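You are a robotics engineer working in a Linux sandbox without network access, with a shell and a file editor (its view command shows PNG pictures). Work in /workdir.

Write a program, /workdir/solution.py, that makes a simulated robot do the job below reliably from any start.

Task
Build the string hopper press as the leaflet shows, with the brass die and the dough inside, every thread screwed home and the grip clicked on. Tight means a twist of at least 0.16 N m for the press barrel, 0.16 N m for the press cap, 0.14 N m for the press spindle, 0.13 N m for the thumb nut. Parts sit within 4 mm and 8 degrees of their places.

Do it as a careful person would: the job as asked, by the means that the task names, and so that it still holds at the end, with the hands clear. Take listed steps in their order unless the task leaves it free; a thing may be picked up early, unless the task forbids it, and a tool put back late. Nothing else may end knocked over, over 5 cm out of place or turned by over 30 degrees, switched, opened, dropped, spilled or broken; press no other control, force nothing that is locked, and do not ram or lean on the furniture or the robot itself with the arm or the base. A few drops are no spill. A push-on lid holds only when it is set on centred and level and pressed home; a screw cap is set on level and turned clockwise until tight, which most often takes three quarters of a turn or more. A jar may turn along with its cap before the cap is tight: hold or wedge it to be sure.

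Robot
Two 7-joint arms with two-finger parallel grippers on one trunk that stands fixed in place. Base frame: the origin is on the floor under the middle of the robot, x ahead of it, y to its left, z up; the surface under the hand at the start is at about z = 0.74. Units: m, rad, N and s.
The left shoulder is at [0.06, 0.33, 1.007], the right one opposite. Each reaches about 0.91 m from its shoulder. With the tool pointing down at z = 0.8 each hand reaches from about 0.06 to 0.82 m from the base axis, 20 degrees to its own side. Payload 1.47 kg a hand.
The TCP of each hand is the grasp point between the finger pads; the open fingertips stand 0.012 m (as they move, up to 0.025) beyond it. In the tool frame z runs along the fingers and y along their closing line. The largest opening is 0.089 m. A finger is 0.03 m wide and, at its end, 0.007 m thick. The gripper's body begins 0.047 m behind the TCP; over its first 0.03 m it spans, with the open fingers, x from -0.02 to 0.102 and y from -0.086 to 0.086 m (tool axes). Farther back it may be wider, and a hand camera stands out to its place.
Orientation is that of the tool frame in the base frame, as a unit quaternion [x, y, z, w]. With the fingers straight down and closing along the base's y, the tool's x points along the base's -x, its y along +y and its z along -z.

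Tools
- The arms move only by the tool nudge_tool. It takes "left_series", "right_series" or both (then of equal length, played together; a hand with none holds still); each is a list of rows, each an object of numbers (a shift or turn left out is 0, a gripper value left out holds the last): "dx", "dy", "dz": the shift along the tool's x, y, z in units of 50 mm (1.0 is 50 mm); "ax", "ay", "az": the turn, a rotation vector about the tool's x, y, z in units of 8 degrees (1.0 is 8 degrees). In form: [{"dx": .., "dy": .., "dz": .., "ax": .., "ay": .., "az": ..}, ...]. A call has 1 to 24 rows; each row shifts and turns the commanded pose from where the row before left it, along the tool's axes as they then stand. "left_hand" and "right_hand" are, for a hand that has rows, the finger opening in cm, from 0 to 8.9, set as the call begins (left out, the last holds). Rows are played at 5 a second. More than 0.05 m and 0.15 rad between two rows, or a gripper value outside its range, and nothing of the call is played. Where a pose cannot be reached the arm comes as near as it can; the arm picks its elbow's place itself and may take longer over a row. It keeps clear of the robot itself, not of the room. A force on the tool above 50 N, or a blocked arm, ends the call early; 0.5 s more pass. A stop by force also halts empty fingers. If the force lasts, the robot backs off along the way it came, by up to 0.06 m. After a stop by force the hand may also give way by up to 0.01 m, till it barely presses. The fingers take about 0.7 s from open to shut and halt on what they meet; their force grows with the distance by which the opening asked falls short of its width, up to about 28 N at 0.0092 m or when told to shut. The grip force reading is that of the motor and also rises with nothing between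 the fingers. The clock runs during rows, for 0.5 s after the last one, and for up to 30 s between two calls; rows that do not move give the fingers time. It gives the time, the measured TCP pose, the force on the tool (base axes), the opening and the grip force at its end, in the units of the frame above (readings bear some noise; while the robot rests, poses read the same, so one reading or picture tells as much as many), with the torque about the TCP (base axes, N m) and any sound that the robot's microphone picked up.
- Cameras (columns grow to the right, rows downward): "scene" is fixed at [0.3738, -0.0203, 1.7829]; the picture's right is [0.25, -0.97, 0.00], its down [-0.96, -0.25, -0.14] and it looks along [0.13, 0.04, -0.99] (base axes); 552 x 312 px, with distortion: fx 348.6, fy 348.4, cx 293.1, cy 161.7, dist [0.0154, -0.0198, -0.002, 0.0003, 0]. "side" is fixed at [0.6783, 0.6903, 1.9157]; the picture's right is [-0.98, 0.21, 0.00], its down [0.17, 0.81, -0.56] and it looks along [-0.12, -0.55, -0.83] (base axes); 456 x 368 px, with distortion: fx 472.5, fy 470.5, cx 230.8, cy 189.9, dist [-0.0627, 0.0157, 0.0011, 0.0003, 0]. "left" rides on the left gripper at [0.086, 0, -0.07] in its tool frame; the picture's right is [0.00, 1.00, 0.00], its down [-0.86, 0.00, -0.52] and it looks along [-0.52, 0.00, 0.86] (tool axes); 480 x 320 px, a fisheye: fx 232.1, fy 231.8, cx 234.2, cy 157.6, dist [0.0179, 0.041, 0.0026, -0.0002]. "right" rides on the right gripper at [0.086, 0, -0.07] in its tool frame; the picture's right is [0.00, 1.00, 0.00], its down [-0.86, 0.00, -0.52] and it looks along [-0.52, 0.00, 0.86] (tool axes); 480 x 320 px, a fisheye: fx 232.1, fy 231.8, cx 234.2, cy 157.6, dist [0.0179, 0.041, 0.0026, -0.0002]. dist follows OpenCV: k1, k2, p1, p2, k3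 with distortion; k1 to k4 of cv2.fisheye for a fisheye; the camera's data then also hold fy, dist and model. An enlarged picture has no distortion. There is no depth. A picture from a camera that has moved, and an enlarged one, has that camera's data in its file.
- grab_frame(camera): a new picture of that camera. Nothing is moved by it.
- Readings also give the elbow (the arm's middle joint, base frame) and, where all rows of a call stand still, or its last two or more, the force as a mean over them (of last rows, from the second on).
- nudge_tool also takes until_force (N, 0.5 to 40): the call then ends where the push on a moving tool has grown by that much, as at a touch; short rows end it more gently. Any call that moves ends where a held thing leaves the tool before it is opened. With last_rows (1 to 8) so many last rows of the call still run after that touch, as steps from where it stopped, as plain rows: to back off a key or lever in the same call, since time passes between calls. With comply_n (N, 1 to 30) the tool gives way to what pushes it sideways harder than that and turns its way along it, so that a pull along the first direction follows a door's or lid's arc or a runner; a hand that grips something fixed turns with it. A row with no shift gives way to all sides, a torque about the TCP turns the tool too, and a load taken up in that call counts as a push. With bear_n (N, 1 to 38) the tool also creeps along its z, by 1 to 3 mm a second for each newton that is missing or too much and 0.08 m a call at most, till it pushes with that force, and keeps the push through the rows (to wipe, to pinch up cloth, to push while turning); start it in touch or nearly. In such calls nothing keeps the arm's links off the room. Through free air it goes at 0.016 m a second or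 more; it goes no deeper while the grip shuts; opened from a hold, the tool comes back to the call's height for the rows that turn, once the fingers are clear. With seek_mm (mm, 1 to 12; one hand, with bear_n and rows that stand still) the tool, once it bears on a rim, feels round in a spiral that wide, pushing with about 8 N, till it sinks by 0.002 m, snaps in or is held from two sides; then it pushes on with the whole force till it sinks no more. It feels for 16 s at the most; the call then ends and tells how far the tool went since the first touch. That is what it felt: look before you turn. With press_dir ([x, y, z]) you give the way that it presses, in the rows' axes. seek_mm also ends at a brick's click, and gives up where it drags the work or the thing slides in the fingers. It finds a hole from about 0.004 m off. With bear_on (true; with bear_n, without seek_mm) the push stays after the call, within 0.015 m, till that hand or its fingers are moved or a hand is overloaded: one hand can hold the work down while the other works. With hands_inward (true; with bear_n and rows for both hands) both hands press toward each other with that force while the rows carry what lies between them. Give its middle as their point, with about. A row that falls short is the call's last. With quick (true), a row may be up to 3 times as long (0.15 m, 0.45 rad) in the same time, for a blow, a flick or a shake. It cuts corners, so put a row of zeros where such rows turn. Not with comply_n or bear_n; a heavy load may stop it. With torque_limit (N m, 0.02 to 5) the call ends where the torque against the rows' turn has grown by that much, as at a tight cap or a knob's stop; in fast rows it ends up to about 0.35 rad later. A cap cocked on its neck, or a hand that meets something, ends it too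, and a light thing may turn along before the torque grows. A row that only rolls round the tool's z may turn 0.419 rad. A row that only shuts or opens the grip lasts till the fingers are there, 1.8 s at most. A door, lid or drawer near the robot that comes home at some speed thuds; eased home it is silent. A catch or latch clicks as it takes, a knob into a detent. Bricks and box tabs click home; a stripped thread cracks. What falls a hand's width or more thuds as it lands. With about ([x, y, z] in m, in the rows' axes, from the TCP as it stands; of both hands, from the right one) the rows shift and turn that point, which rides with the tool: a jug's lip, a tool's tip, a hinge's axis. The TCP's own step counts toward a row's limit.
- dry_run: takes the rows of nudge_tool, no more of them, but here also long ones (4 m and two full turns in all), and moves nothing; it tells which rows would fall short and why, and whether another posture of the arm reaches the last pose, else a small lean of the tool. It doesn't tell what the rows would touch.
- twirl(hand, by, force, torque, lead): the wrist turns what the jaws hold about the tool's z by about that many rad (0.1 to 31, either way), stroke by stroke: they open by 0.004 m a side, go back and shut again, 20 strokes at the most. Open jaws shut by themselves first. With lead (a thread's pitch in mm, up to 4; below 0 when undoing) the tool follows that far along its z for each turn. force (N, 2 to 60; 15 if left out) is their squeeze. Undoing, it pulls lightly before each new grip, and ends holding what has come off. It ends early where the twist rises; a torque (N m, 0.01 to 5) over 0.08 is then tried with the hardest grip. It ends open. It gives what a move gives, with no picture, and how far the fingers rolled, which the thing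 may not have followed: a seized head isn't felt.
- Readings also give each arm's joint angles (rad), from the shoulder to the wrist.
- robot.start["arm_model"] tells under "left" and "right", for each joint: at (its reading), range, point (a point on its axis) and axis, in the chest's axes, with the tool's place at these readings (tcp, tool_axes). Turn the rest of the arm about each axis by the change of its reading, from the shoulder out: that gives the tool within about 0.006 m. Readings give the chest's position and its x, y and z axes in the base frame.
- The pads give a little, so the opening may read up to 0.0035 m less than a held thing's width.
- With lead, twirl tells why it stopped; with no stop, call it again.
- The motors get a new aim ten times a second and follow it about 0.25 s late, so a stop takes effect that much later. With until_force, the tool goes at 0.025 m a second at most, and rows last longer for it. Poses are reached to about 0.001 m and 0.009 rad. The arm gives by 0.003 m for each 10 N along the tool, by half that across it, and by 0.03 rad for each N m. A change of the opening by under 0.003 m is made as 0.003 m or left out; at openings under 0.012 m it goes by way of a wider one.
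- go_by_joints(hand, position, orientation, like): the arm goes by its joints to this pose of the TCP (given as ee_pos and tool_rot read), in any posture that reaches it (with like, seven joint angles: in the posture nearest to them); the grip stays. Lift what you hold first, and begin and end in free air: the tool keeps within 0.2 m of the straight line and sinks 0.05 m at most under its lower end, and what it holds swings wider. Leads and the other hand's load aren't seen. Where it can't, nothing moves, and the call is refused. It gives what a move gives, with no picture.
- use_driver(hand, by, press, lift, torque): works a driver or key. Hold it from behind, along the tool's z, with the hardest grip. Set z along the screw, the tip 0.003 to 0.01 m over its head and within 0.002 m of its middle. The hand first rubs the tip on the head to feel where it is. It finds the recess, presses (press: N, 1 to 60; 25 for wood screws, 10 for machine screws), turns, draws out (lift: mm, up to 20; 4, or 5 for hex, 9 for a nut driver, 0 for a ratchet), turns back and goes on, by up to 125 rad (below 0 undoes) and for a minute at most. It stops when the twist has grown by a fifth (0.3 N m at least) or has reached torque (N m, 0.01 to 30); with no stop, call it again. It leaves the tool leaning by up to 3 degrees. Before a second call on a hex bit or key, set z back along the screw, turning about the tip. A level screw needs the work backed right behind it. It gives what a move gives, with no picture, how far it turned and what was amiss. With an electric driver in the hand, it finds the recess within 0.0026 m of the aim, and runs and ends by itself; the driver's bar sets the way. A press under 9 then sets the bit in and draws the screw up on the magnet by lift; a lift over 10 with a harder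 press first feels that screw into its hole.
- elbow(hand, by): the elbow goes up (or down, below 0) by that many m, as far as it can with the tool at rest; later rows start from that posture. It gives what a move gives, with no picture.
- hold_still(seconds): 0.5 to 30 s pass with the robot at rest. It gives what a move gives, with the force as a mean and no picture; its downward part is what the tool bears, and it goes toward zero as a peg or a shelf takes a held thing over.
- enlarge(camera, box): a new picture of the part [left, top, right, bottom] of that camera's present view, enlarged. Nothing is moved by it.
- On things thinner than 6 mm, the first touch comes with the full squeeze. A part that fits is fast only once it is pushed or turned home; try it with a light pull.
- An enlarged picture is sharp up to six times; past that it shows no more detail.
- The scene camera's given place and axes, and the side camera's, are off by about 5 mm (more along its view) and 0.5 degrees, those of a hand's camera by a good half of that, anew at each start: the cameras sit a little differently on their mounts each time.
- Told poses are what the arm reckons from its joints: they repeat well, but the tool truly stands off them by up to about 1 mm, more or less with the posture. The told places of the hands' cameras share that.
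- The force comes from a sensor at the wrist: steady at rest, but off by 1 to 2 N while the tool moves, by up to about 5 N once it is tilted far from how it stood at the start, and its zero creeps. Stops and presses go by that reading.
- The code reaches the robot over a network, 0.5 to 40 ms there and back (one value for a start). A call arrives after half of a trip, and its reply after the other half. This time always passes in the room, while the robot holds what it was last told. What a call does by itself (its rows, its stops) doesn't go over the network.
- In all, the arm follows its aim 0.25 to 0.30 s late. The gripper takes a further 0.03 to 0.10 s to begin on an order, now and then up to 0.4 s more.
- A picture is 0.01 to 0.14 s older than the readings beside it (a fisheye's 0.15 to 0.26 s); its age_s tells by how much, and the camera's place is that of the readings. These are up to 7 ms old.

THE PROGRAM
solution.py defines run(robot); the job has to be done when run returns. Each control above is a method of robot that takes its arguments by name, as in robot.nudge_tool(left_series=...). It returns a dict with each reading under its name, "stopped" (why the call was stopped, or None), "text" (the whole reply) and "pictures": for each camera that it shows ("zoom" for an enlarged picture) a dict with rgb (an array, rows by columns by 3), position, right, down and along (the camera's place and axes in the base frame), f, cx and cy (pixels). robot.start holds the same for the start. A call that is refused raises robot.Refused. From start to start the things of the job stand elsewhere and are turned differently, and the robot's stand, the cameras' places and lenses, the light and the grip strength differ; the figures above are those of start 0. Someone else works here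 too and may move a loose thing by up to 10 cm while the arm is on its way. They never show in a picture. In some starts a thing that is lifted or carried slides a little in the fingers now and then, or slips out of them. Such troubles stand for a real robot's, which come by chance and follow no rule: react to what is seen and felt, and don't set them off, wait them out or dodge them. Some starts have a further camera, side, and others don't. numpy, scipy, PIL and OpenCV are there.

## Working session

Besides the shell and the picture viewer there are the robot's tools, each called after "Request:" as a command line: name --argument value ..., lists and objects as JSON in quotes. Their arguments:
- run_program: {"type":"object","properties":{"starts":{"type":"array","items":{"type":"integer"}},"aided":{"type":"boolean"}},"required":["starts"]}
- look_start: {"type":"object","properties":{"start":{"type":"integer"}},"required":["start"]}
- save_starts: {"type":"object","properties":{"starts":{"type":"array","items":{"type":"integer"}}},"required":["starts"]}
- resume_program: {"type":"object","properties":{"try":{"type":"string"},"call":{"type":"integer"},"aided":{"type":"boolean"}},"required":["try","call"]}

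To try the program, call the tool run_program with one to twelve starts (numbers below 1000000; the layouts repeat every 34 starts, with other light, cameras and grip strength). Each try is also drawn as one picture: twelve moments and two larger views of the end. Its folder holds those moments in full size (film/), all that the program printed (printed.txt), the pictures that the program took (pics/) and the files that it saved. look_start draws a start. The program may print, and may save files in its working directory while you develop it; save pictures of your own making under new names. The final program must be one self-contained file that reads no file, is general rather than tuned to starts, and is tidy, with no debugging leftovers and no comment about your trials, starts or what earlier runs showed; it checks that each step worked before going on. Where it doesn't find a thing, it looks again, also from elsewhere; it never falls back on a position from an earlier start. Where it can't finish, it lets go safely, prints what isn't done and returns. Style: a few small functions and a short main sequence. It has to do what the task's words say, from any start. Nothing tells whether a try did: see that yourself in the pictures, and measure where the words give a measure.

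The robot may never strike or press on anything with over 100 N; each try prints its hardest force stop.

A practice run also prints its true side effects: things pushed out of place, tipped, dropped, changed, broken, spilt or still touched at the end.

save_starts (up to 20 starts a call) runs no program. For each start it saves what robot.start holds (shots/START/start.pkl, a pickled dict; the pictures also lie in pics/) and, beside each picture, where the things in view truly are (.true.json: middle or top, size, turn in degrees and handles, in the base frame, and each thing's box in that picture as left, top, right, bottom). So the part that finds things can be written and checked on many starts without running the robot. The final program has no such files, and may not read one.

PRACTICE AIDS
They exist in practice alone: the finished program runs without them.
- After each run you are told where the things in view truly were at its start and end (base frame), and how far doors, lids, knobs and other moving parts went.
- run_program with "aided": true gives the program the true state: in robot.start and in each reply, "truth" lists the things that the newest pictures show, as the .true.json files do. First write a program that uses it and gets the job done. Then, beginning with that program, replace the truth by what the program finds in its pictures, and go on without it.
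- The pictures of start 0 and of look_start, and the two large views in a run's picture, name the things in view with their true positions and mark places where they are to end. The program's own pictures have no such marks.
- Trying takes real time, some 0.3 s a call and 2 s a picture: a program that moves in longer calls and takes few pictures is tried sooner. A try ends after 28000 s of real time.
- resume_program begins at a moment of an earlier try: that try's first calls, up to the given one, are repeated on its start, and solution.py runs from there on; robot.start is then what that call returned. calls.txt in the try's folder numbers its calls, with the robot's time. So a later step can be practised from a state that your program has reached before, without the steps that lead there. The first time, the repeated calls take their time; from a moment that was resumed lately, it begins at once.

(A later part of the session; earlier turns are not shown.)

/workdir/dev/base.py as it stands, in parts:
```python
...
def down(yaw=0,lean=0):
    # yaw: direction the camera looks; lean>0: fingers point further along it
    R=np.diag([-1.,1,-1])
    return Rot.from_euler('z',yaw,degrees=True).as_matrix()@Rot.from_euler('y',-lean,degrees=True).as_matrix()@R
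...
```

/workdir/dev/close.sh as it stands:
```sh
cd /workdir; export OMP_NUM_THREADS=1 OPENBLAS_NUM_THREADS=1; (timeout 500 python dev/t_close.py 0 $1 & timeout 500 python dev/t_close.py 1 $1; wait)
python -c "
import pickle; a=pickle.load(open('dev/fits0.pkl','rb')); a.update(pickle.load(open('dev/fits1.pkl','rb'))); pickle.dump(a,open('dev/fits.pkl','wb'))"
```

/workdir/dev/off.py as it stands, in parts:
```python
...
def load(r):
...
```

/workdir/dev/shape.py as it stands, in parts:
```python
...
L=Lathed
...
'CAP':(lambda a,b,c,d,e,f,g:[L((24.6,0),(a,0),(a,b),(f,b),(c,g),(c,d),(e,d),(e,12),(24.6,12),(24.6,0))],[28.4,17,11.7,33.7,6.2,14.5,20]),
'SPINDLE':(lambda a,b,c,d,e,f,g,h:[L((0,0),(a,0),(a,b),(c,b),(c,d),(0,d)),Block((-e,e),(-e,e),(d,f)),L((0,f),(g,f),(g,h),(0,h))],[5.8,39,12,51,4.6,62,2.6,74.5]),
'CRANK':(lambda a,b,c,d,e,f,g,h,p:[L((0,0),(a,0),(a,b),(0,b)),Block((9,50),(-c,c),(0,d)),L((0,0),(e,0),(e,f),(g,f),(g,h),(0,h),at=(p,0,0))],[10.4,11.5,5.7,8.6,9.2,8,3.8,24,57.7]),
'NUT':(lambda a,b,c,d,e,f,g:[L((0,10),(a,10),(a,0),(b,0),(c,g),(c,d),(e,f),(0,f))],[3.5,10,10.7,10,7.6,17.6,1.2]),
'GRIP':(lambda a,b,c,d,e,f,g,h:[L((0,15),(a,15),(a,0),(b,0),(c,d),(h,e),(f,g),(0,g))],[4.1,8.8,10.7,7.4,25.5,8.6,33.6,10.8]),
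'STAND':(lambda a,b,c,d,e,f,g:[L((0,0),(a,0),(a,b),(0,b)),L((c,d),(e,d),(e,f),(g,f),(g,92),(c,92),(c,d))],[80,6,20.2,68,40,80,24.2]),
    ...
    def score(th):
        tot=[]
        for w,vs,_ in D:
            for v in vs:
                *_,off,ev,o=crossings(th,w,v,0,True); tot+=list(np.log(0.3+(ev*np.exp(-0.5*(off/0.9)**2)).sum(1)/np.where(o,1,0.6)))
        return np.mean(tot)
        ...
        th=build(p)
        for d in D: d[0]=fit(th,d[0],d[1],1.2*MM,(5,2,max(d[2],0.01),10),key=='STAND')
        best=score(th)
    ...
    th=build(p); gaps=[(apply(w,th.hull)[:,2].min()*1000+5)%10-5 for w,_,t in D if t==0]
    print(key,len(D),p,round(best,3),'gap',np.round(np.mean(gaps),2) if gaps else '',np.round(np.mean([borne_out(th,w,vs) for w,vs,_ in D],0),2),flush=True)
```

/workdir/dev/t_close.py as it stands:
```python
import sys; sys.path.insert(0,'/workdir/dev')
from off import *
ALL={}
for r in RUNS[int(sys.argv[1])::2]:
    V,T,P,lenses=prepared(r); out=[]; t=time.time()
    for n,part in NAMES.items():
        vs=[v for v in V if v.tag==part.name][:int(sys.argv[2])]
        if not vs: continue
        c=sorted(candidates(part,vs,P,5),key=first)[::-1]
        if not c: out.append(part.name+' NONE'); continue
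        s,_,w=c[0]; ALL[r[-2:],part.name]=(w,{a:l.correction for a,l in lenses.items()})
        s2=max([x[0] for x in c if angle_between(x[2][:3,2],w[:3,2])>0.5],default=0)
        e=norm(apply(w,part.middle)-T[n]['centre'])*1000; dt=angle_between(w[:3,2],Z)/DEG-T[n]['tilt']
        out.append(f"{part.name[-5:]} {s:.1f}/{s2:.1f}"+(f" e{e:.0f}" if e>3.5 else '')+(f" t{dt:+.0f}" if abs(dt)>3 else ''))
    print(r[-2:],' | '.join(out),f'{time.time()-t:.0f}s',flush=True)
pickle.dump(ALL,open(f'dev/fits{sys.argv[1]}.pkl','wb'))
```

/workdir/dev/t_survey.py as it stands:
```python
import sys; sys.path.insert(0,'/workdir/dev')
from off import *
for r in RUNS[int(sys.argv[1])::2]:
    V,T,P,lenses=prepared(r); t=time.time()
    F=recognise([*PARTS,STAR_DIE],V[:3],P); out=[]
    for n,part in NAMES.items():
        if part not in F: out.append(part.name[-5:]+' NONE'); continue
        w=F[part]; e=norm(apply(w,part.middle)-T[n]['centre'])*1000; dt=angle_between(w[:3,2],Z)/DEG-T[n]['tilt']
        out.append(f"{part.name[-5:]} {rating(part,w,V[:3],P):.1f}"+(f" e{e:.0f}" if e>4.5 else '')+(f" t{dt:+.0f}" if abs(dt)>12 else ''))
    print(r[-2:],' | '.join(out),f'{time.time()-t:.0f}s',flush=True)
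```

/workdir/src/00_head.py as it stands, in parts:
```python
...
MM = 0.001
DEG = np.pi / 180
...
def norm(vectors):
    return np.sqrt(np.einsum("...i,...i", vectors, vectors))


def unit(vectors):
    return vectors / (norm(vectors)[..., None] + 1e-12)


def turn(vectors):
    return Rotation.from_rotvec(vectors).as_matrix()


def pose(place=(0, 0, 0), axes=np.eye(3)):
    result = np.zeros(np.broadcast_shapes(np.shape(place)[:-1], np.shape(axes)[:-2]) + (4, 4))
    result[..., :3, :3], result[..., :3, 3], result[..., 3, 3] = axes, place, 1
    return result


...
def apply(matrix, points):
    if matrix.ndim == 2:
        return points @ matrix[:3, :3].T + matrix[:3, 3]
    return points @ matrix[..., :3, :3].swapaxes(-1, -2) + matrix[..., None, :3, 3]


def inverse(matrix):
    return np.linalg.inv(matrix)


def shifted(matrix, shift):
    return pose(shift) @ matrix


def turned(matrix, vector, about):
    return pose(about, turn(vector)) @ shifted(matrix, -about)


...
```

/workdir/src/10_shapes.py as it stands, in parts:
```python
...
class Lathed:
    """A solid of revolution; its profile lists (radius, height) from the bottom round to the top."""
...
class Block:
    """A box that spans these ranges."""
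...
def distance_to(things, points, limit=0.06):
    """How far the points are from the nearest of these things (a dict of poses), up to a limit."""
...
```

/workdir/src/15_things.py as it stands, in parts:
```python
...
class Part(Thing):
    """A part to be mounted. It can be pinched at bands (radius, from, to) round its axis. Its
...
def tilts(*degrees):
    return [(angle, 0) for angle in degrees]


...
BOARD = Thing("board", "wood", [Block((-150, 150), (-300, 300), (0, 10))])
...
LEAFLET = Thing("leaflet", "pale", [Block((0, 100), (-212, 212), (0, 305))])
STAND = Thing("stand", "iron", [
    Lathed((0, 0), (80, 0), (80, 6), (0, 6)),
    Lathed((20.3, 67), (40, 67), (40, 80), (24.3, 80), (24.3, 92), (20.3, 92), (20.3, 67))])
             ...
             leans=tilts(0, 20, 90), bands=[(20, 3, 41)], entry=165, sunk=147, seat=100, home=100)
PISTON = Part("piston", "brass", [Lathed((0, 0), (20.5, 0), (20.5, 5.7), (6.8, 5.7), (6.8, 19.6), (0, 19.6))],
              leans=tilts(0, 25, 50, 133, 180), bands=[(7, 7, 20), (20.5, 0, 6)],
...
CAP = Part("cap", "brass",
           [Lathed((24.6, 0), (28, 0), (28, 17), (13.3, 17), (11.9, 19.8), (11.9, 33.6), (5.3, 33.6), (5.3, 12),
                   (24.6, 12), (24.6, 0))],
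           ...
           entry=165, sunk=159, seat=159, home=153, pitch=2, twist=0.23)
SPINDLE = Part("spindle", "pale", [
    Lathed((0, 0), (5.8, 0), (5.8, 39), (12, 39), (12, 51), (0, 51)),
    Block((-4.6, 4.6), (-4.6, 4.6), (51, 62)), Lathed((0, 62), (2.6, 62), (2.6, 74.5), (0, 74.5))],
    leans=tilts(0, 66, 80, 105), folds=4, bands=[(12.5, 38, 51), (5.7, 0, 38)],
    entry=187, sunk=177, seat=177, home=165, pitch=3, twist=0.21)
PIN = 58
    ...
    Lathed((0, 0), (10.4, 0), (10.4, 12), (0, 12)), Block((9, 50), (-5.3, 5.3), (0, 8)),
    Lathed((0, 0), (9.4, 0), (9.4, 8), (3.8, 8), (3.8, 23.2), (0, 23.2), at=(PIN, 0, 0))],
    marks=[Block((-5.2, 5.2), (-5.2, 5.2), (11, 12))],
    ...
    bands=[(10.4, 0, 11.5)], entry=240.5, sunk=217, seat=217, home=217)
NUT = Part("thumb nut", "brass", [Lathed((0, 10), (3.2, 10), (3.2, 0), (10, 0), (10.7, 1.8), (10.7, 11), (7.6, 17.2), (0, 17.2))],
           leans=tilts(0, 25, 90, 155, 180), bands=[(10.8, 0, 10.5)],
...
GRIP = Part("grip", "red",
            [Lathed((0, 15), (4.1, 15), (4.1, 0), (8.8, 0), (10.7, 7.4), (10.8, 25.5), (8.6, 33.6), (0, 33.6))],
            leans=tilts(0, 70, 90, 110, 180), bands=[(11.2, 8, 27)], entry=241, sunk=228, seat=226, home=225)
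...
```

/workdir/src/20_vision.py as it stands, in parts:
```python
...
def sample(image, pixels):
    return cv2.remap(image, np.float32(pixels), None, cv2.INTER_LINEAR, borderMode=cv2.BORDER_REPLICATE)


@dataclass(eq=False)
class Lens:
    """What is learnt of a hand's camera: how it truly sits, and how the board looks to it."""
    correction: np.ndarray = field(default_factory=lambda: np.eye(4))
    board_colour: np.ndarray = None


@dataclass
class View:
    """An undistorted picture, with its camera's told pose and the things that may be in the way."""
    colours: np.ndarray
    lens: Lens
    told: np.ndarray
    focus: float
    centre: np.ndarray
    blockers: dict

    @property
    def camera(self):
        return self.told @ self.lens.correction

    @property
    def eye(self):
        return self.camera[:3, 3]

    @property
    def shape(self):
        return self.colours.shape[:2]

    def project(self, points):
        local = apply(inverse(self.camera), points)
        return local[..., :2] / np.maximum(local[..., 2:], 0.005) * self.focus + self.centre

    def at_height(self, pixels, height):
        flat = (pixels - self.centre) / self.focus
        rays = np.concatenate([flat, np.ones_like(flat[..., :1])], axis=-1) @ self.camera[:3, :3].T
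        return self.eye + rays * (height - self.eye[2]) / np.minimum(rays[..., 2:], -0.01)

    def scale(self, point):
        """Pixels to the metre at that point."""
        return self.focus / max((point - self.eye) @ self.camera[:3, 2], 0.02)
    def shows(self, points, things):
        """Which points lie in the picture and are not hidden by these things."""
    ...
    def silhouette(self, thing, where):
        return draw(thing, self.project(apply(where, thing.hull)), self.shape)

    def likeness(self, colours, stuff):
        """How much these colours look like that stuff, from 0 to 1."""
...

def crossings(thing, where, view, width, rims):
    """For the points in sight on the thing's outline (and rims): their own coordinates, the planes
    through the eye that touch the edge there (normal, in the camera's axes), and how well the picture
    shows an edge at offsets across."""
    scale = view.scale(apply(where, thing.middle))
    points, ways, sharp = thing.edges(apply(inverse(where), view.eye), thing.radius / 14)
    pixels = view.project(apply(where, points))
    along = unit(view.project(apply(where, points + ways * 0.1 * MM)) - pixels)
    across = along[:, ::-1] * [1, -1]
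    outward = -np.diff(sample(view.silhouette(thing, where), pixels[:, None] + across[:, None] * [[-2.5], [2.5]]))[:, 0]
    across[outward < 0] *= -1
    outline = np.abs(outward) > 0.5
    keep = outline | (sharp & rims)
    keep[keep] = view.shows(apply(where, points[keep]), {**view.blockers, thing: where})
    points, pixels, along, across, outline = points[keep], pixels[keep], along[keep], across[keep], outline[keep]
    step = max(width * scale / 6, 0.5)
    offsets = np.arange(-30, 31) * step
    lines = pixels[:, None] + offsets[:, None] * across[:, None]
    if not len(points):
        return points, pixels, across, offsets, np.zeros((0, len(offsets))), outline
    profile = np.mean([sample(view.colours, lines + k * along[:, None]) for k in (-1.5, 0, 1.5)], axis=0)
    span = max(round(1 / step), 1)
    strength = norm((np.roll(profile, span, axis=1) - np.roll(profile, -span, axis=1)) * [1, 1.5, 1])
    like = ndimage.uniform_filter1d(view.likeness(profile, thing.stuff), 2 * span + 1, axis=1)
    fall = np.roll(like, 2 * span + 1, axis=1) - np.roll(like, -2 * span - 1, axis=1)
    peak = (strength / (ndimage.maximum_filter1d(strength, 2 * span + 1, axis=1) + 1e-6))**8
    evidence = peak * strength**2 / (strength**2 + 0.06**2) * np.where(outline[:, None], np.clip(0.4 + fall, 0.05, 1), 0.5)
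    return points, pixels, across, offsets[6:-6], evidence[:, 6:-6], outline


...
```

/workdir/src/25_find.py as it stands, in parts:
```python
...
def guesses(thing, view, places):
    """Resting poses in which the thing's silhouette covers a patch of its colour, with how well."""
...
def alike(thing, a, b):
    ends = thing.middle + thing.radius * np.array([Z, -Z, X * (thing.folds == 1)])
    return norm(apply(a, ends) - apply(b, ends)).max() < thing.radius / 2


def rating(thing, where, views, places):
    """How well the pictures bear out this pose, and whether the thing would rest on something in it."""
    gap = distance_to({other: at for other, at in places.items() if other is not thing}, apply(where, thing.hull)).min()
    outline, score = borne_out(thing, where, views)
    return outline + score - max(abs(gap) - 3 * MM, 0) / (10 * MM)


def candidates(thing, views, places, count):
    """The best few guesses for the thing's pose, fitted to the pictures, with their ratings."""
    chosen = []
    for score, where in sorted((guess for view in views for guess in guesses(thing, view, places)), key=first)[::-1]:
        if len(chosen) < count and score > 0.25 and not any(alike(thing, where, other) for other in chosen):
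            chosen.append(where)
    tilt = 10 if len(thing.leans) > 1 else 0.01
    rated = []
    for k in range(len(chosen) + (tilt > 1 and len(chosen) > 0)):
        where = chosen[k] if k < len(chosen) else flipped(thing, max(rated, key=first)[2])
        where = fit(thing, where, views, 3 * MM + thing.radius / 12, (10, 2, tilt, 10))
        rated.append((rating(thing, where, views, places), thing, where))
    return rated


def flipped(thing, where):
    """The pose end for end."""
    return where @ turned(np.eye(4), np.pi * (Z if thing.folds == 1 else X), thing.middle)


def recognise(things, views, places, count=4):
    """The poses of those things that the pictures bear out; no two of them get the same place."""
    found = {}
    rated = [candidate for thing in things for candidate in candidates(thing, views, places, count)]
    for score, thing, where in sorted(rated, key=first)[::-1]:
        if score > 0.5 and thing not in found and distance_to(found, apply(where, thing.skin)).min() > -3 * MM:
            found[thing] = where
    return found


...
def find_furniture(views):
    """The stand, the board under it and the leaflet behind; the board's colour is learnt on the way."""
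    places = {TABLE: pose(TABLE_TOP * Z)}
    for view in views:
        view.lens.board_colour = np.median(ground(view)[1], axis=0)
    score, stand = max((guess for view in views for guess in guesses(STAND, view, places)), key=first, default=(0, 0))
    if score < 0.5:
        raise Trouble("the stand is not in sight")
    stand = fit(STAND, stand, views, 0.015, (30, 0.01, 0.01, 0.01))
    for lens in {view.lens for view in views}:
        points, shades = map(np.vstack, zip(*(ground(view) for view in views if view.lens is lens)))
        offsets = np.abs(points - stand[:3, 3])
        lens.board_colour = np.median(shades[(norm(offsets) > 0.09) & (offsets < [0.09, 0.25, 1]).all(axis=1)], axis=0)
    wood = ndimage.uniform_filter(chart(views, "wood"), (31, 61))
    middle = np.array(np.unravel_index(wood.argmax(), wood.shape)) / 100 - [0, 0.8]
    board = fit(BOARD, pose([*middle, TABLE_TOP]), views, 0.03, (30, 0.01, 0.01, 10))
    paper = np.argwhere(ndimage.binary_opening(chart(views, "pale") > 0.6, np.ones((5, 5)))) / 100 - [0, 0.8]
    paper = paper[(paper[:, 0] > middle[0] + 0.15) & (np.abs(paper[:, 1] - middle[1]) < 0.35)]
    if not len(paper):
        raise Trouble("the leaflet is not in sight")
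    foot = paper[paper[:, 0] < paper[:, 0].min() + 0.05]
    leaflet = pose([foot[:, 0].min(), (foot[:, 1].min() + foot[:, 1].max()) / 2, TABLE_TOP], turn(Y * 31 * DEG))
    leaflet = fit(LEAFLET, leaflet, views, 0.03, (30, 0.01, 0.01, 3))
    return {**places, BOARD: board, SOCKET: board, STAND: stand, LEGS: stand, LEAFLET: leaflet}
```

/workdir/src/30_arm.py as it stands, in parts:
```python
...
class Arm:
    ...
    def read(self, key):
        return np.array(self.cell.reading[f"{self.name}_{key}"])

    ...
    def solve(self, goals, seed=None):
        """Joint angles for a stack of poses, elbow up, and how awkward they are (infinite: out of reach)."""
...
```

View /workdir/dev/m.png

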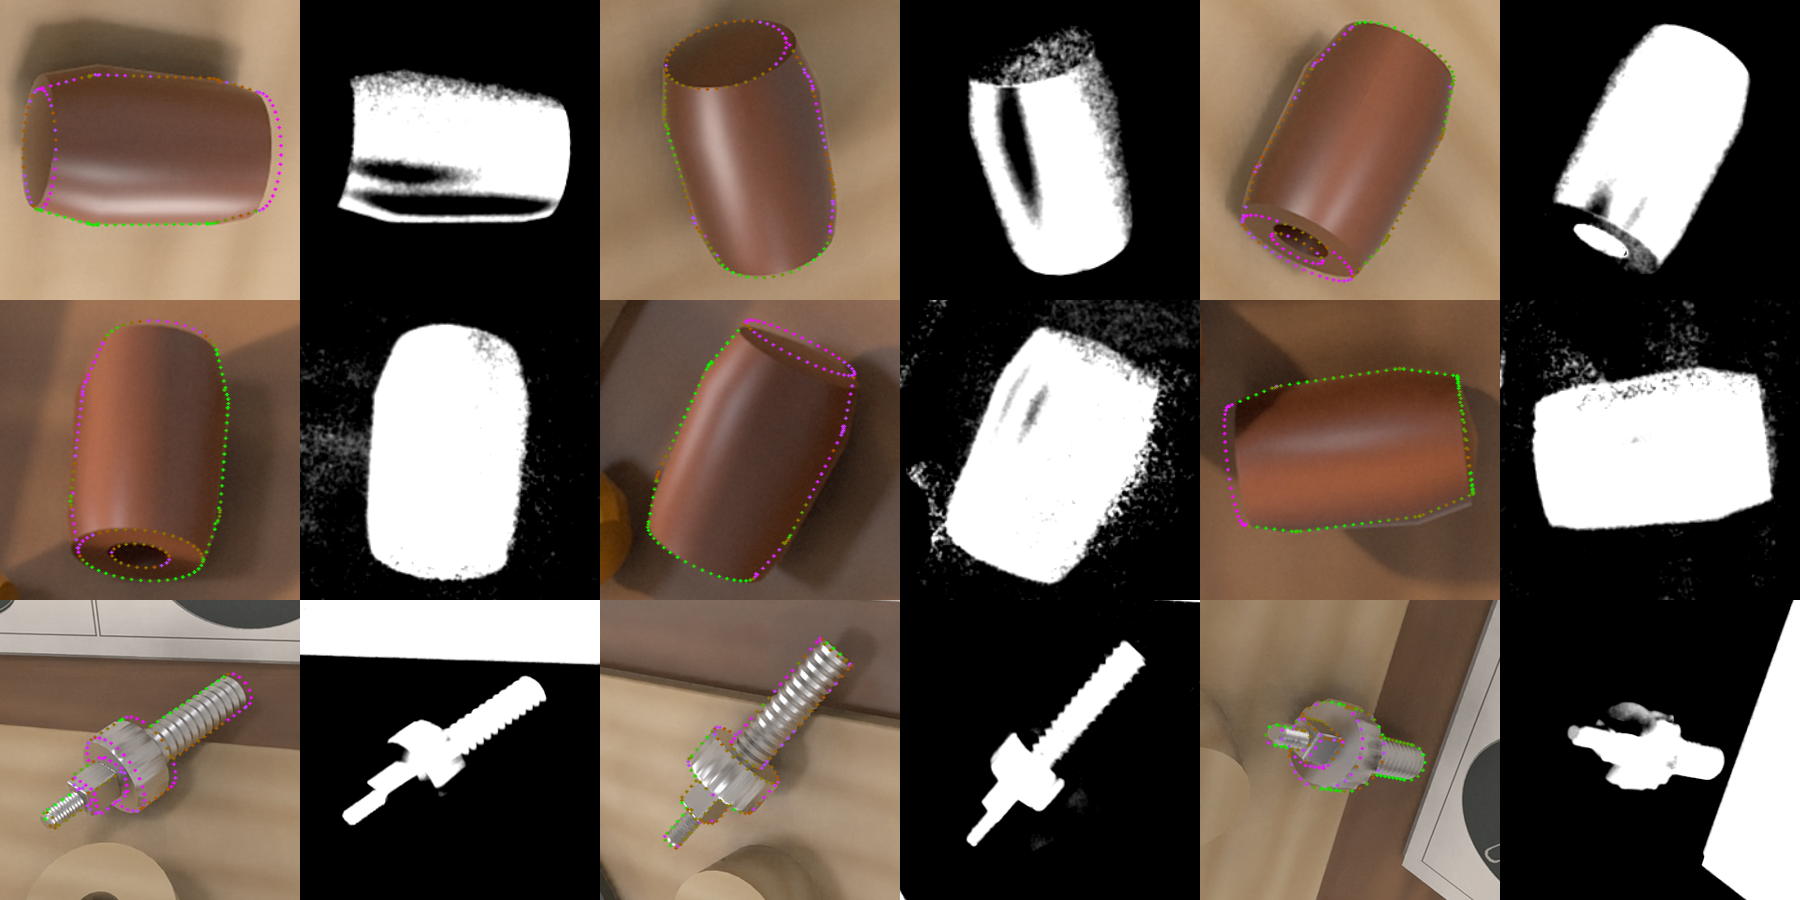

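```bash
cd /workdir; python - <<'E'
def rep(a,b):
    global s
    assert a in s,a
    s=s.replace(a,b)
s=open('/workdir/src/20_vision.py').read()
a=s.index("def crossings")
s=s[:a]+'''@dataclass
class Edges:
    """Points in sight on a thing's edges: their own coordinates, their pixels, the direction across the
    edge, whether it is on the outline, and how well the picture shows an edge at each offset across."""
    points: np.ndarray
    pixels: np.ndarray
    across: np.ndarray
    outline: np.ndarray
    offsets: np.ndarray
    evidence: np.ndarray


def find_edges(thing, where, view, width, rims):
    points, ways, sharp = thing.edges(apply(inverse(where), view.eye), thing.radius / 14)
    pixels = view.project(apply(where, points))
    along = unit(view.project(apply(where, points + ways * 0.1 * MM)) - pixels)
    across = along[:, ::-1] * [1, -1]
    outward = -np.diff(sample(view.silhouette(thing, where), pixels[:, None] + across[:, None] * [[-2.5], [2.5]]))[:, 0]
    across[outward < 0] *= -1
    outline = np.abs(outward) > 0.5
    step = max(width * view.scale(apply(where, thing.middle)) / 6, 0.5)
    offsets, span = np.arange(-30, 31) * step, max(round(1 / step), 1)
    lines = pixels[:, None] + offsets[:, None] * across[:, None]
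    profile = np.mean([sample(view.colours, lines + k * along[:, None]) for k in (-1.5, 0, 1.5)], axis=0)
    strength = norm((np.roll(profile, span, axis=1) - np.roll(profile, -span, axis=1)) * [1, 1.5, 1])
    peak = (strength / (ndimage.maximum_filter1d(strength, 2 * span + 1, axis=1) + 1e-6))**8
    like = ndimage.uniform_filter1d(view.likeness(profile, thing.stuff), 2 * span + 1, axis=1)
    fall = np.roll(like, 2 * span + 1, axis=1) - np.roll(like, -2 * span - 1, axis=1)
    evidence = peak * strength**2 / (strength**2 + 0.06**2) * np.where(outline[:, None], np.clip(0.5 + fall, 0.05, 1), 0.5)
    keep = outline | (sharp & rims)
    keep[keep] = view.shows(apply(where, points[keep]), {**view.blockers, thing: where})
    return Edges(points[keep], pixels[keep], across[keep], outline[keep], offsets[6:-6], evidence[keep, 6:-6])


def pull(thing, where, view, edges, width):
    """How far each point is drawn across its edge, how firmly, and how far it would go with a move of
    the thing (6 numbers), a move of the camera (6) or a shift of the picture (2)."""
    world = apply(where, edges.points)
    local = apply(inverse(view.camera), world)
    gone = np.sum((view.project(world) - edges.pixels) * edges.across, axis=1)
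    apart = (edges.offsets - gone[:, None]) * local[:, 2:] / view.focus
    weights = edges.evidence * np.exp(-0.5 * (apart / width)**2)
    mass = weights.sum(axis=1)
    way = np.column_stack([edges.across, -np.sum(edges.across * local[:, :2], axis=1) / local[:, 2]])
    world_way = way @ view.camera[:3, :3].T
    effect = np.hstack([world_way, np.cross(world - apply(where, thing.middle), world_way),
                        -way, -np.cross(local, way), edges.across])
    return (weights * apart).sum(axis=1) / (mass + 1e-6), mass / (mass + 0.5), effect


def fit(thing, where, views, reach, slack, calibrate=False):
    """Moves the thing till its edges lie on those in the pictures; gives how well they do, and its pose.
    It may be off by reach, and is held to its first pose as loosely as slack says: mm across and up,
    degrees of tilt and of spin. With calibrate, the camera's seat is corrected along with it."""
    views = [replace(view) for view in views]
    looseness = np.r_[np.array(slack)[[0, 0, 1, 2, 2, 3]] * np.repeat([MM, DEG], 3),
                      np.repeat([4 * MM, 0.3 * DEG], 3) * (1 if calibrate else 1e-6), [0.4 * MM] * 2 * len(views)]
    stiffness, moved = (MM / looseness)**2, np.zeros(len(looseness))
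    scales = [view.scale(apply(where, thing.middle)) for view in views]
    finest = 1 / max(scales)
    for width in np.geomspace(max(reach / 2, finest), finest, 6):
        found = [find_edges(thing, where, view, width, width < max(0.8 * MM, 1.5 * finest)) for view in views]
        for _ in range(6):
            matrix, vector = np.diag(stiffness), -stiffness * moved
            for k, (view, edges) in enumerate(zip(views, found)):
                apart, firmness, effect = pull(thing, where, view, edges, width)
                own = np.r_[:12, 12 + 2 * k, 13 + 2 * k]
                matrix[np.ix_(own, own)] += effect.T * firmness @ effect
                vector[own] += effect.T @ (firmness * apart)
            step = np.linalg.solve(matrix, vector)
            moved += step
            where = shifted(turned(where, step[3:6], apply(where, thing.middle)), step[:3])
            views[0].lens.correction = views[0].lens.correction @ pose(step[6:9], turn(step[9:12]))
            for view, scale, shift in zip(views, scales, step[12:].reshape(-1, 2)):
                view.centre = view.centre + shift * scale
    return borne_out(thing, where, views), where


def borne_out(thing, where, views):
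    """The share of the thing's outline that the pictures show, raised by the rims that they show and
    lowered by those that they lack."""
    total, count = 0, 5
    for view in views:
        edges = find_edges(thing, where, view, 0, True)
        shown = (edges.evidence * np.exp(-0.5 * (edges.offsets / 2)**2)).max(axis=1)
        total += np.where(edges.outline, shown, shown - 0.2).sum()
        count += edges.outline.sum()
    return total / count
'''
open('/workdir/src/20_vision.py','w').write(s)
s=open('/workdir/src/25_find.py').read()
a=s.index("def rating"); b=s.index("def flipped")
s=s[:a]+'''def candidates(thing, views, places, count):
    """The best few guesses for the thing's pose, fitted to the pictures and rated. One that would
    not rest on anything is marked down."""
    def rated(guess):
        score, where = fit(thing, guess, views, 3 * MM + thing.radius / 12, (10, 2, 10 if loose else 0.01, 10))
        gap = distance_to({other: at for other, at in places.items() if other is not thing}, apply(where, thing.hull)).min()
        return score - max(abs(gap) - 3 * MM, 0) / (20 * MM), thing, where

    chosen, loose = [], len(thing.leans) > 1
    for score, where in sorted((guess for view in views for guess in guesses(thing, view, places)), key=first)[::-1]:
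        if len(chosen) < count and score > 0.25 and not any(alike(thing, where, other) for other in chosen):
            chosen.append(where)
    found = [rated(where) for where in chosen]
    return found + [rated(flipped(thing, max(found, key=first)[2]))] if found and loose else found


'''+s[b:]
rep("stand = fit(STAND","_, stand = fit(STAND"); rep("board = fit(BOARD","_, board = fit(BOARD"); rep("leaflet = fit(LEAFLET","_, leaflet = fit(LEAFLET")
open('/workdir/src/25_find.py','w').write(s)
s=open('/workdir/src/15_things.py').read()
a=s.index("SPINDLE = Part"); b=s.index("    entry=187")
s=s[:a]+'''SPINDLE = Part("spindle", "pale", [
    Lathed((0, 0), (5.7, 0), (5.7, 39), (12, 39), (12, 51), (5.3, 51), (5.3, 62.5), (2.7, 62.5), (2.7, 74), (0, 74))],
    leans=tilts(0, 66, 80, 105), bands=[(12.2, 39, 51), (5.7, 0, 39)],
'''+s[b:]
open('/workdir/src/15_things.py','w').write(s)
s=open('/workdir/dev/shape.py').read()
rep("[L((0,0),(a,0),(a,b),(c,b),(c,d),(0,d)),Block((-e,e),(-e,e),(d,f)),L((0,f),(g,f),(g,h),(0,h))],[5.8,39,12,51,4.6,62,2.6,74.5]","[L((0,0),(a,0),(a,b),(c,b),(c,d),(e,d),(e,f),(g,f),(g,h),(0,h))],[5.7,39,12,51,5.3,62.5,2.7,74]")
rep("""        for w,vs,_ in D:
            for v in vs:
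                *_,off,ev,o=crossings(th,w,v,0,True);""","""        for w,v in PV:
                e=find_edges(th,w,v,0,True); off,ev,o=e.offsets,e.evidence,e.outline;""")
rep("d[0]=fit(th,d[0],d[1],1.2*MM,(5,2,max(d[2],0.01),10),key=='STAND')","d[0]=fit(th,d[0],d[1],1.2*MM,(5,2,max(d[2],0.01),10),key=='STAND')[1]\n        PV=[(fit(th,w,[v],1.2*MM,(.5,.5,.01,.01))[1],v) for w,vs,_ in D for v in vs]")
rep("np.mean([borne_out(th,w,vs) for w,vs,_ in D],0)","np.mean([borne_out(th,w,[v]) for w,v in PV])")
rep("[4.1,8.8,10.7,7.4,25.5,8.6,33.6,10.8]","[4.1,8.8,10.7,7.4,24.5,8.8,33.6,11.2]")
rep("[3.5,10,10.7,10,7.6,17.6,1.2]","[3.2,10,10.7,11,7.6,17.2,1.8]")
open('/workdir/dev/shape.py','w').write(s)
E
export OMP_NUM_THREADS=1 OPENBLAS_NUM_THREADS=1; (python dev/shape.py SPINDLE NUT DIE CAP PISTON & python dev/shape.py GRIP CRANK BARREL STAND; wait)
```

```text
SPINDLE 11 [ 5.7 39.  11.7 51.   5.7 62.3  2.7 73. ] 0.034 gap 1.06 0.54
GRIP 11 [ 4.2  9.4 10.4  5.9 24.6  9.3 32.  11.1] 0.414 gap  0.7
NUT 11 [ 3.2 10.  10.8 11.2  7.6 17.   1.8] 0.384 gap -0.31 0.77
CRANK 11 [10.4 11.9  5.2  8.   9.4  7.9  3.8 22.8 57.9] 0.389 gap -0.26 1.01
DIE 11 [18.4  6.3 23.7 13.8] 0.712 gap -0.58 0.93
BARREL 11 [24.5 28.5 18.8 24.4 25.5 85.  21.2] 0.487 gap -0.68 0.89
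CAP 11 [28.  17.1 12.  33.5  5.1 13.4 19.8] 0.524 gap -0.91 1.01
PISTON 11 [20.5  5.6  6.9 19.1] 0.558 gap -0.03 0.99
STAND 22 [80.1  6.5 20.4 66.7 40.  80.1 24.3] 0.459 gap -0.66 1.36
```

```bash
cd /workdir; python - <<'E'
def rep(a,b):
    global s
    assert a in s,a
    s=s.replace(a,b)
s=open('/workdir/src/15_things.py').read()
rep("Lathed((0, 15), (4.1, 15), (4.1, 0), (8.8, 0), (10.7, 7.4), (10.8, 25.5), (8.6, 33.6), (0, 33.6))","Lathed((0, 15), (4.2, 15), (4.2, 0), (9.4, 0), (10.4, 6), (11.1, 24.4), (9.3, 32), (0, 32))")
rep("(5.7, 39), (12, 39), (12, 51), (5.3, 51), (5.3, 62.5), (2.7, 62.5), (2.7, 74), (0, 74)","(5.7, 39), (11.8, 39), (11.8, 51), (5.5, 51), (5.5, 62.3), (2.7, 62.3), (2.7, 73.3), (0, 73.3)")
rep("(10.7, 1.8), (10.7, 11), (7.6, 17.2), (0, 17.2)","(10.8, 1.8), (10.8, 11.2), (7.6, 17), (0, 17)")
rep("(3.8, 23.2), (0, 23.2)","(3.8, 23), (0, 23)")
rep("(6.8, 5.7), (6.8, 19.6), (0, 19.6)","(6.9, 5.7), (6.9, 19.2), (0, 19.2)")
rep("(5.3, 33.6), (5.3, 12)","(5.1, 33.6), (5.1, 12)")
open('/workdir/src/15_things.py','w').write(s)
import pickle
T=pickle.load(open('/workdir/runs/023_start41/data.pkl','rb'))['truth']
print({k:v.get('size') for k,v in T.items()})
s=open('/workdir/dev/t_survey.py').read()
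rep("{rating(part,w,V[:3],P):.1f}","{fit(part,w,V[:3],MM,(1,1,1,1))[0]:.1f}")
open('/workdir/dev/t_survey.py','w').write(s)
s=open('/workdir/dev/t_close.py').read()
rep("{s:.1f}/{s2:.1f}","{s*100:.0f}/{s2*100:.0f}")
open('/workdir/dev/t_close.py','w').write(s)
s=open('/workdir/src/25_find.py').read()
rep("if score > 0.5 and thing not in found","if score > 0.3 and thing not in found")
open('/workdir/src/25_find.py','w').write(s)
E
sh dev/close.sh 2; export OMP_NUM_THREADS=1 OPENBLAS_NUM_THREADS=1; (timeout 400 python dev/t_survey.py 0 & timeout 400 python dev/t_survey.py 1; wait)
```

```text
{'press stand': [0.16, 0.16, 0.092], 'brass die': [0.048, 0.048, 0.014], 'rice dough roll': [0.04, 0.04, 0.044], 'press piston': [0.041, 0.041, 0.02], 'press crank': [0.078, 0.021, 0.024], 'press barrel': [0.058, 0.058, 0.085], 'press cap': [0.058, 0.058, 0.034], 'press spindle': [0.025, 0.025, 0.076], 'thumb nut': [0.022, 0.021, 0.018], 'crank grip': [0.023, 0.023, 0.034], 'beech board': [0.6, 0.3, 0.034], 'steel star die': [0.048, 0.048, 0.014], 'green napkin': None, 'string hopper press leaflet': [0.42, 0.193, 0.265]}
41 s die 93/74 | arrel 100/33 | dough 93/92 | iston 103/87 | cap 104/63 | indle 59/31 | crank 93/35 | b nut 97/73 | grip 83/71 7s
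35 s die 94/80 | arrel 82/33 | dough 93/92 | iston 105/88 | cap 107/63 | indle 60/32 | crank 108/69 | b nut 74/60 | grip 63/53 7s
39 s die 98/77 | arrel 90/37 | dough 98/97 | iston 107/92 | cap 105/70 | indle 62/33 | crank 107/61 | b nut 80/65 t+4 | grip 76/63 8s
42 s die 98/78 | arrel 92/37 e4 | dough 92/92 | iston 106/87 | cap 104/57 | indle 57/27 | crank 106/54 | b nut 79/61 | grip 71/57 8s
44 s die 91/50 | arrel 103/34 | dough 94/94 | iston 106/83 | cap 107/68 | indle 59/31 | crank 115/67 | b nut 80/65 | grip 80/75 8s
50 s die 97/81 | arrel 90/53 | dough 98/98 | iston 107/92 | cap 104/63 | indle 50/25 | crank 101/35 | b nut 82/67 | grip 84/74 8s
51 s die 100/74 | arrel 91/38 | dough 92/92 | iston 109/92 | cap 107/67 | indle 27/21 e23 | crank 109/70 | b nut 78/62 | grip 77/71 8s
55 s die 98/73 | arrel 86/46 | dough 101/101 | iston 107/88 | cap 106/62 | indle 71/9 | crank 112/0 | b nut 79/55 | grip 67/56 8s
56 s die 99/79 | arrel 87/37 | dough 100/100 | iston 105/89 | cap 107/63 | indle 57/36 | crank 104/44 | b nut 77/54 t+3 | grip 81/64 8s
64 s die 100/80 | arrel 95/38 | dough 98/98 | iston 109/93 | cap 104/65 | indle 58/28 | crank 102/37 | b nut 73/59 | grip 66/57 9s
65 s die 94/61 | arrel 102/30 | dough 98/97 t+180 | iston 100/83 | cap 105/63 | indle 57/27 | crank 99/27 | b nut 94/70 | grip 69/57 8s
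41 s die 0.9 | arrel 1.1 | dough 0.9 e7 | iston 1.0 | cap 1.1 | indle 0.8 | crank 1.1 | b nut 1.0 | grip 0.7 | r die 0.9 19s
35 s die 0.9 | arrel 0.9 | dough 0.9 t+178 | iston 1.0 | cap 1.1 | indle 0.9 | crank 1.1 | b nut 0.9 | grip 0.9 t+12 | r die 0.9 20s
42 s die 0.9 t+14 | arrel 0.9 | dough 0.9 | iston 1.0 | cap 1.1 | indle 0.8 | crank 1.1 | b nut 0.9 | grip 0.9 t+27 | r die 0.9 17s
39 s die 0.9 e8 t+167 | arrel 0.9 | dough 0.9 | iston 1.0 | cap 1.1 | indle 0.8 | crank 1.1 | b nut 1.0 | grip 0.9 | r die 0.9 19s
50 s die 0.9 | arrel 0.9 | dough 0.9 | iston 1.0 | cap 1.1 | indle 0.7 | crank 1.1 | b nut 0.9 t-14 | grip 0.8 t+39 | r die 0.9 19s
44 s die 1.0 | arrel 1.1 | dough 1.0 e6 | iston 1.0 | cap 1.1 | indle 0.7 | crank 1.1 | b nut 1.0 | grip 0.7 | r die 0.9 19s
51 s die 0.7 | arrel 0.9 | dough 0.9 | iston 1.0 | cap 1.0 e5 t+16 | indle 0.4 e110 t+29 | crank 1.0 | b nut 0.9 | grip 0.9 t+31 | r die 0.9 18s
55 s die 0.9 | arrel 0.9 e5 | dough 0.9 | iston 1.0 | cap 1.1 | indle 1.0 | crank 1.1 | b nut 0.9 t+84 | grip 0.8 | r die 0.9 19s
64 s die 0.9 | arrel 0.9 | dough 0.9 | iston 1.0 | cap 1.1 | indle 0.8 | crank 0.9 | b nut 0.9 e6 t+119 | grip 0.8 t+18 | r die 0.9 19s
56 s die 1.0 e10 t+148 | arrel 0.9 | dough 1.0 | iston 1.0 | cap 1.2 | indle 0.9 | crank 1.1 | b nut 0.9 | grip 0.9 t+16 | r die 0.9 20s
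65 s die 1.0 | arrel 1.0 | dough 0.9 t+177 | iston 1.0 | cap 1.1 | indle 0.8 | crank 1.1 | b nut 1.0 | grip 0.8 t+27 | r die 0.9 17s
```

```bash
cd /workdir
cat dev/e4.py | head -40; grep -h -i twirl runs/010_start24/calls.txt runs/017_start24/calls.txt runs/020_start24/calls.txt | cut -c1-260 | sort -u | head -12; grep -h -i -B1 -A3 "rolled" runs/0*_start24/printed.txt | cut -c1-300 | head -40
```

```text
def run(robot):
    np.set_printoptions(precision=2,suppress=True,linewidth=200)
    L=Arm(robot,'left'); R=Arm(robot,'right'); T=things(robot.start)
    jgo(R,[0.3,-0.4,1.05],down(-90))
    S=np.array(T['press stand']['centre']); Rm=down(90)
    jgo(L,[S[0],S[1],0.95],Rm)
    rng=np.random.default_rng(0)
    for k in range(3):
        P=np.array([S[0],S[1],0.92])+rng.uniform(-.01,.01,3)
        for i in range(4):
            L.go(P,Rm); print('err',(L.p-P)*1000,np.degrees(Rot.from_matrix(L.R@Rm.T).as_rotvec()))
    P=L.p.copy()
    for d in [0.004]*6+[-0.004]*6:
        L.play([{'dx':d}]); print('0.2mm',(L.p-P)*1000)
    L.go([S[0],S[1],0.92],Rm,hand=0.07)
    L.go([S[0],S[1],0.832+tip(0.048)],until_force=8); L.grip(0.0); show(L,'neck')
    for i in range(2):
        L.go(L.p+[-0.03,0,0],step=0.008); show(L,'drag')
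    L.grip(0.07); L.go(L.p+[0,0,0.08]); S=np.array(tr(L,'press stand')['centre'])
    D=np.array(T['brass die']['centre'])
    L.go([D[0],D[1],0.92],Rm); L.go([D[0],D[1],0.755+tip(0.048)]); L.grip(0); show(L,'die')
    L.go([D[0],D[1],0.9]); show(L,'lift'); L.go([S[0],S[1],0.89]); L.go([S[0],S[1],0.88]);L.go([S[0],S[1],0.85],until_force=4); show(L,'set')
    L.grip(0.06); L.go(L.p+[0,0,0.08]); tr(L,'brass die')
    D=np.array(T['press barrel']['centre'])
    L.go([D[0],D[1],0.92],Rm,hand=0.07); L.go([D[0],D[1],0.83]); L.grip(0); show(L,'barrel')
    L.go([D[0],D[1],0.96]); show(L,'lift'); L.go([S[0],S[1],0.96]); L.go([S[0],S[1],0.937]);L.go([S[0],S[1],0.90],until_force=5); show(L,'set')
    for i in range(3):
        L.take(robot.twirl(hand='left',by=12,force=20,torque=0.22,lead=2)); show(L,'twirl'); tr(L,'press barrel')
    L.grip(0.07); L.go(L.p+[0,0,0.08]); tr(L,'press stand')
113 235.6 s twirl
115 261.9 s twirl
117 288.7 s twirl
119 301.5 s twirl
185 429.0 s twirl
187 477.5 s twirl
189 491.0 s twirl
234 584.0 s twirl
259 622.2 s twirl
269 644.7 s twirl
272 671.0 s twirl
275 697.5 s twirl
set t 56.8 p [546.    2.8 916.1] f [-0.1  0.7 -2.4] m [-0.13, -0.14, 0.02] w 0.0488 28.3 ["stopped in row 1 (left hand): the force on the tool changed by as much as was asked; the commanded pose now lies on the row's line, as far along as the tool got"]
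twirl t 108.1 p [546.2   3.  912.7] f [-0.6  0.9  0.2] m [-0.15, -0.08, 0.02] w 0.0736 0.1 ['fingers rolled: 12.008', 'strokes: 6']
   truth press barrel ([0.545, 0.003, 0.875], 122.0, 0, [0.832, 0.917], {})
twirl t 144.9 p [546.2   3.1 911.6] f [-0.2  0.7  0.4] m [-0.11, -0.03, 0.01] w 0.0736 0.1 ['fingers rolled: 6.388', 'strokes: 5', 'stopped: the twist at the wrist rose to the torque asked for']
   truth press barrel ([0.545, 0.003, 0.873], 99.0, 0, [0.83, 0.915], {})
twirl t 156.8 p [546.2   3.1 911.6] f [-0.5  0.4  0.2] m [-0.06, -0.08, 0.01] w 0.0736 0.0 ['fingers rolled: 0.017', 'strokes: 2', 'stopped: the twist at the wrist rose to the torque asked for']
   truth press barrel ([0.545, 0.003, 0.873], 95.0, 0, [0.83, 0.915], {})
   truth press stand ([0.545, 0.003, 0.796], 99.0, 0, [0.75, 0.842], {})
--
   truth press cap ([0.713, -0.199, 0.767], 50.0, 0, [0.75, 0.784], {})
twirl t 211.1 p [546.4   2.8 923.4] f [ 0.4 -0.3  0.1] m [0.03, 0.06, 0.02] w 0.0 19.5 ['fingers rolled: 0.0', 'strokes: 0', 'stopped: the jaws are shut, and hold nothing']
   truth press cap ([0.713, -0.199, 0.767], 50.0, 0, [0.75, 0.784], {})
twirl t 213.2 p [546.4   2.8 923.4] f [ 0.2 -0.4  0. ] m [0.05, 0.05, 0.01] w 0.0 19.5 ['fingers rolled: 0.0', 'strokes: 0', 'stopped: the jaws are shut, and hold nothing']
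   truth press cap ([0.713, -0.199, 0.767], 50.0, 0, [0.75, 0.784], {})
twirl t 215.2 p [546.4   2.8 923.4] f [ 0.3 -0.3  0. ] m [0.02, 0.06, 0.02] w 0.0 19.7 ['fingers rolled: 0.0', 'strokes: 0', 'stopped: the jaws are shut, and hold nothing']
   truth press cap ([0.713, -0.199, 0.767], 50.0, 0, [0.75, 0.784], {})
twirl t 217.2 p [546.4   2.8 923.4] f [ 0.3 -0.2  0. ] m [0.02, 0.05, 0.02] w 0.0 19.1 ['fingers rolled: 0.0', 'strokes: 0', 'stopped: the jaws are shut, and hold nothing']
   truth press cap ([0.713, -0.199, 0.767], 50.0, 0, [0.75, 0.784], {})
twirl t 219.3 p [546.4   2.8 923.4] f [ 0.2 -0.4  0. ] m [0.04, 0.03, 0.02] w 0.0 19.6 ['fingers rolled: 0.0', 'strokes: 0', 'stopped: the jaws are shut, and hold nothing']
   truth press cap ([0.713, -0.199, 0.767], 50.0, 0, [0.75, 0.784], {})
twirl t 221.3 p [546.4   2.8 923.4] f [ 0.1 -0.4 -0.1] m [0.05, 0.02, 0.02] w 0.0 19.5 ['fingers rolled: 0.0', 'strokes: 0', 'stopped: the jaws are shut, and hold nothing']
   truth press cap ([0.713, -0.199, 0.767], 50.0, 0, [0.75, 0.784], {})
twirl t 223.4 p [546.4   2.8 923.4] f [ 0.1 -0.3  0. ] m [0.04, 0.03, 0.02] w 0.0 19.5 ['fingers rolled: 0.0', 'strokes: 0', 'stopped: the jaws are shut, and hold nothing']
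   truth press cap ([0.713, -0.199, 0.767], 50.0, 0, [0.75, 0.784], {})
twirl t 225.4 p [546.3   2.8 923.4] f [ 0.2 -0.5  0. ] m [0.07, 0.03, 0.03] w 0.0 20.0 ['fingers rolled: 0.0', 'strokes: 0', 'stopped: the jaws are shut, and hold nothing']
   truth press cap ([0.713, -0.199, 0.767], 50.0, 0, [0.75, 0.784], {})
   truth press barrel ([0.545, 0.003, 0.873], 95.0, 0, [0.83, 0.915], {})
--
   truth press cap ([0.545, 0.003, 0.926], 54.0, 0, [0.909, 0.943], {})
twirl t 235.6 p [545.8   2.6 953.7] f [ 0.3 -0.2  0. ] m [0.03, 0.05, 0.02] w 0.0356 0.0 ['fingers rolled: 6.004', 'strokes: 3']
   truth press cap ([0.545, 0.003, 0.924], 72.0, 0, [0.907, 0.941], {})
twirl t 261.9 p [545.5   2.9 951.9] f [ 0.2 -0.3 -0.1] m [0.04, 0.03, 0.01] w 0.0356 0.0 ['fingers rolled: 6.004', 'strokes: 3']
   truth press cap ([0.545, 0.003, 0.922], 89.0, 0, [0.905, 0.939], {})
twirl t 288.7 p [545.7   2.9 950.6] f [ 0.  -0.2  0. ] m [0.02, 0.0, 0.02] w 0.0356 0.0 ['fingers rolled: 6.004', 'strokes: 3']
   truth press cap ([0.545, 0.003, 0.92], 105.0, 0, [0.903, 0.937], {})
twirl t 301.5 p [545.3   3.1 950.4] f [-0.1 -0.2 -0.1] m [0.02, -0.01, 0.03] w 0.0356 0.1 ['fingers rolled: 0.524', 'strokes: 2', 'stopped: the twist at the wrist rose to the torque asked for']
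   truth press cap ([0.545, 0.003, 0.92], 63.0, 0, [0.903, 0.937], {})
   truth press barrel ([0.545, 0.003, 0.873], 95.0, 0, [0.83, 0.915], {})
--
jgo right dt 2.3 err [0.6 0.3 0.6] dq [ 0.01  0.01 -0.01 -0.01  0.    0.   -0.  ]
```

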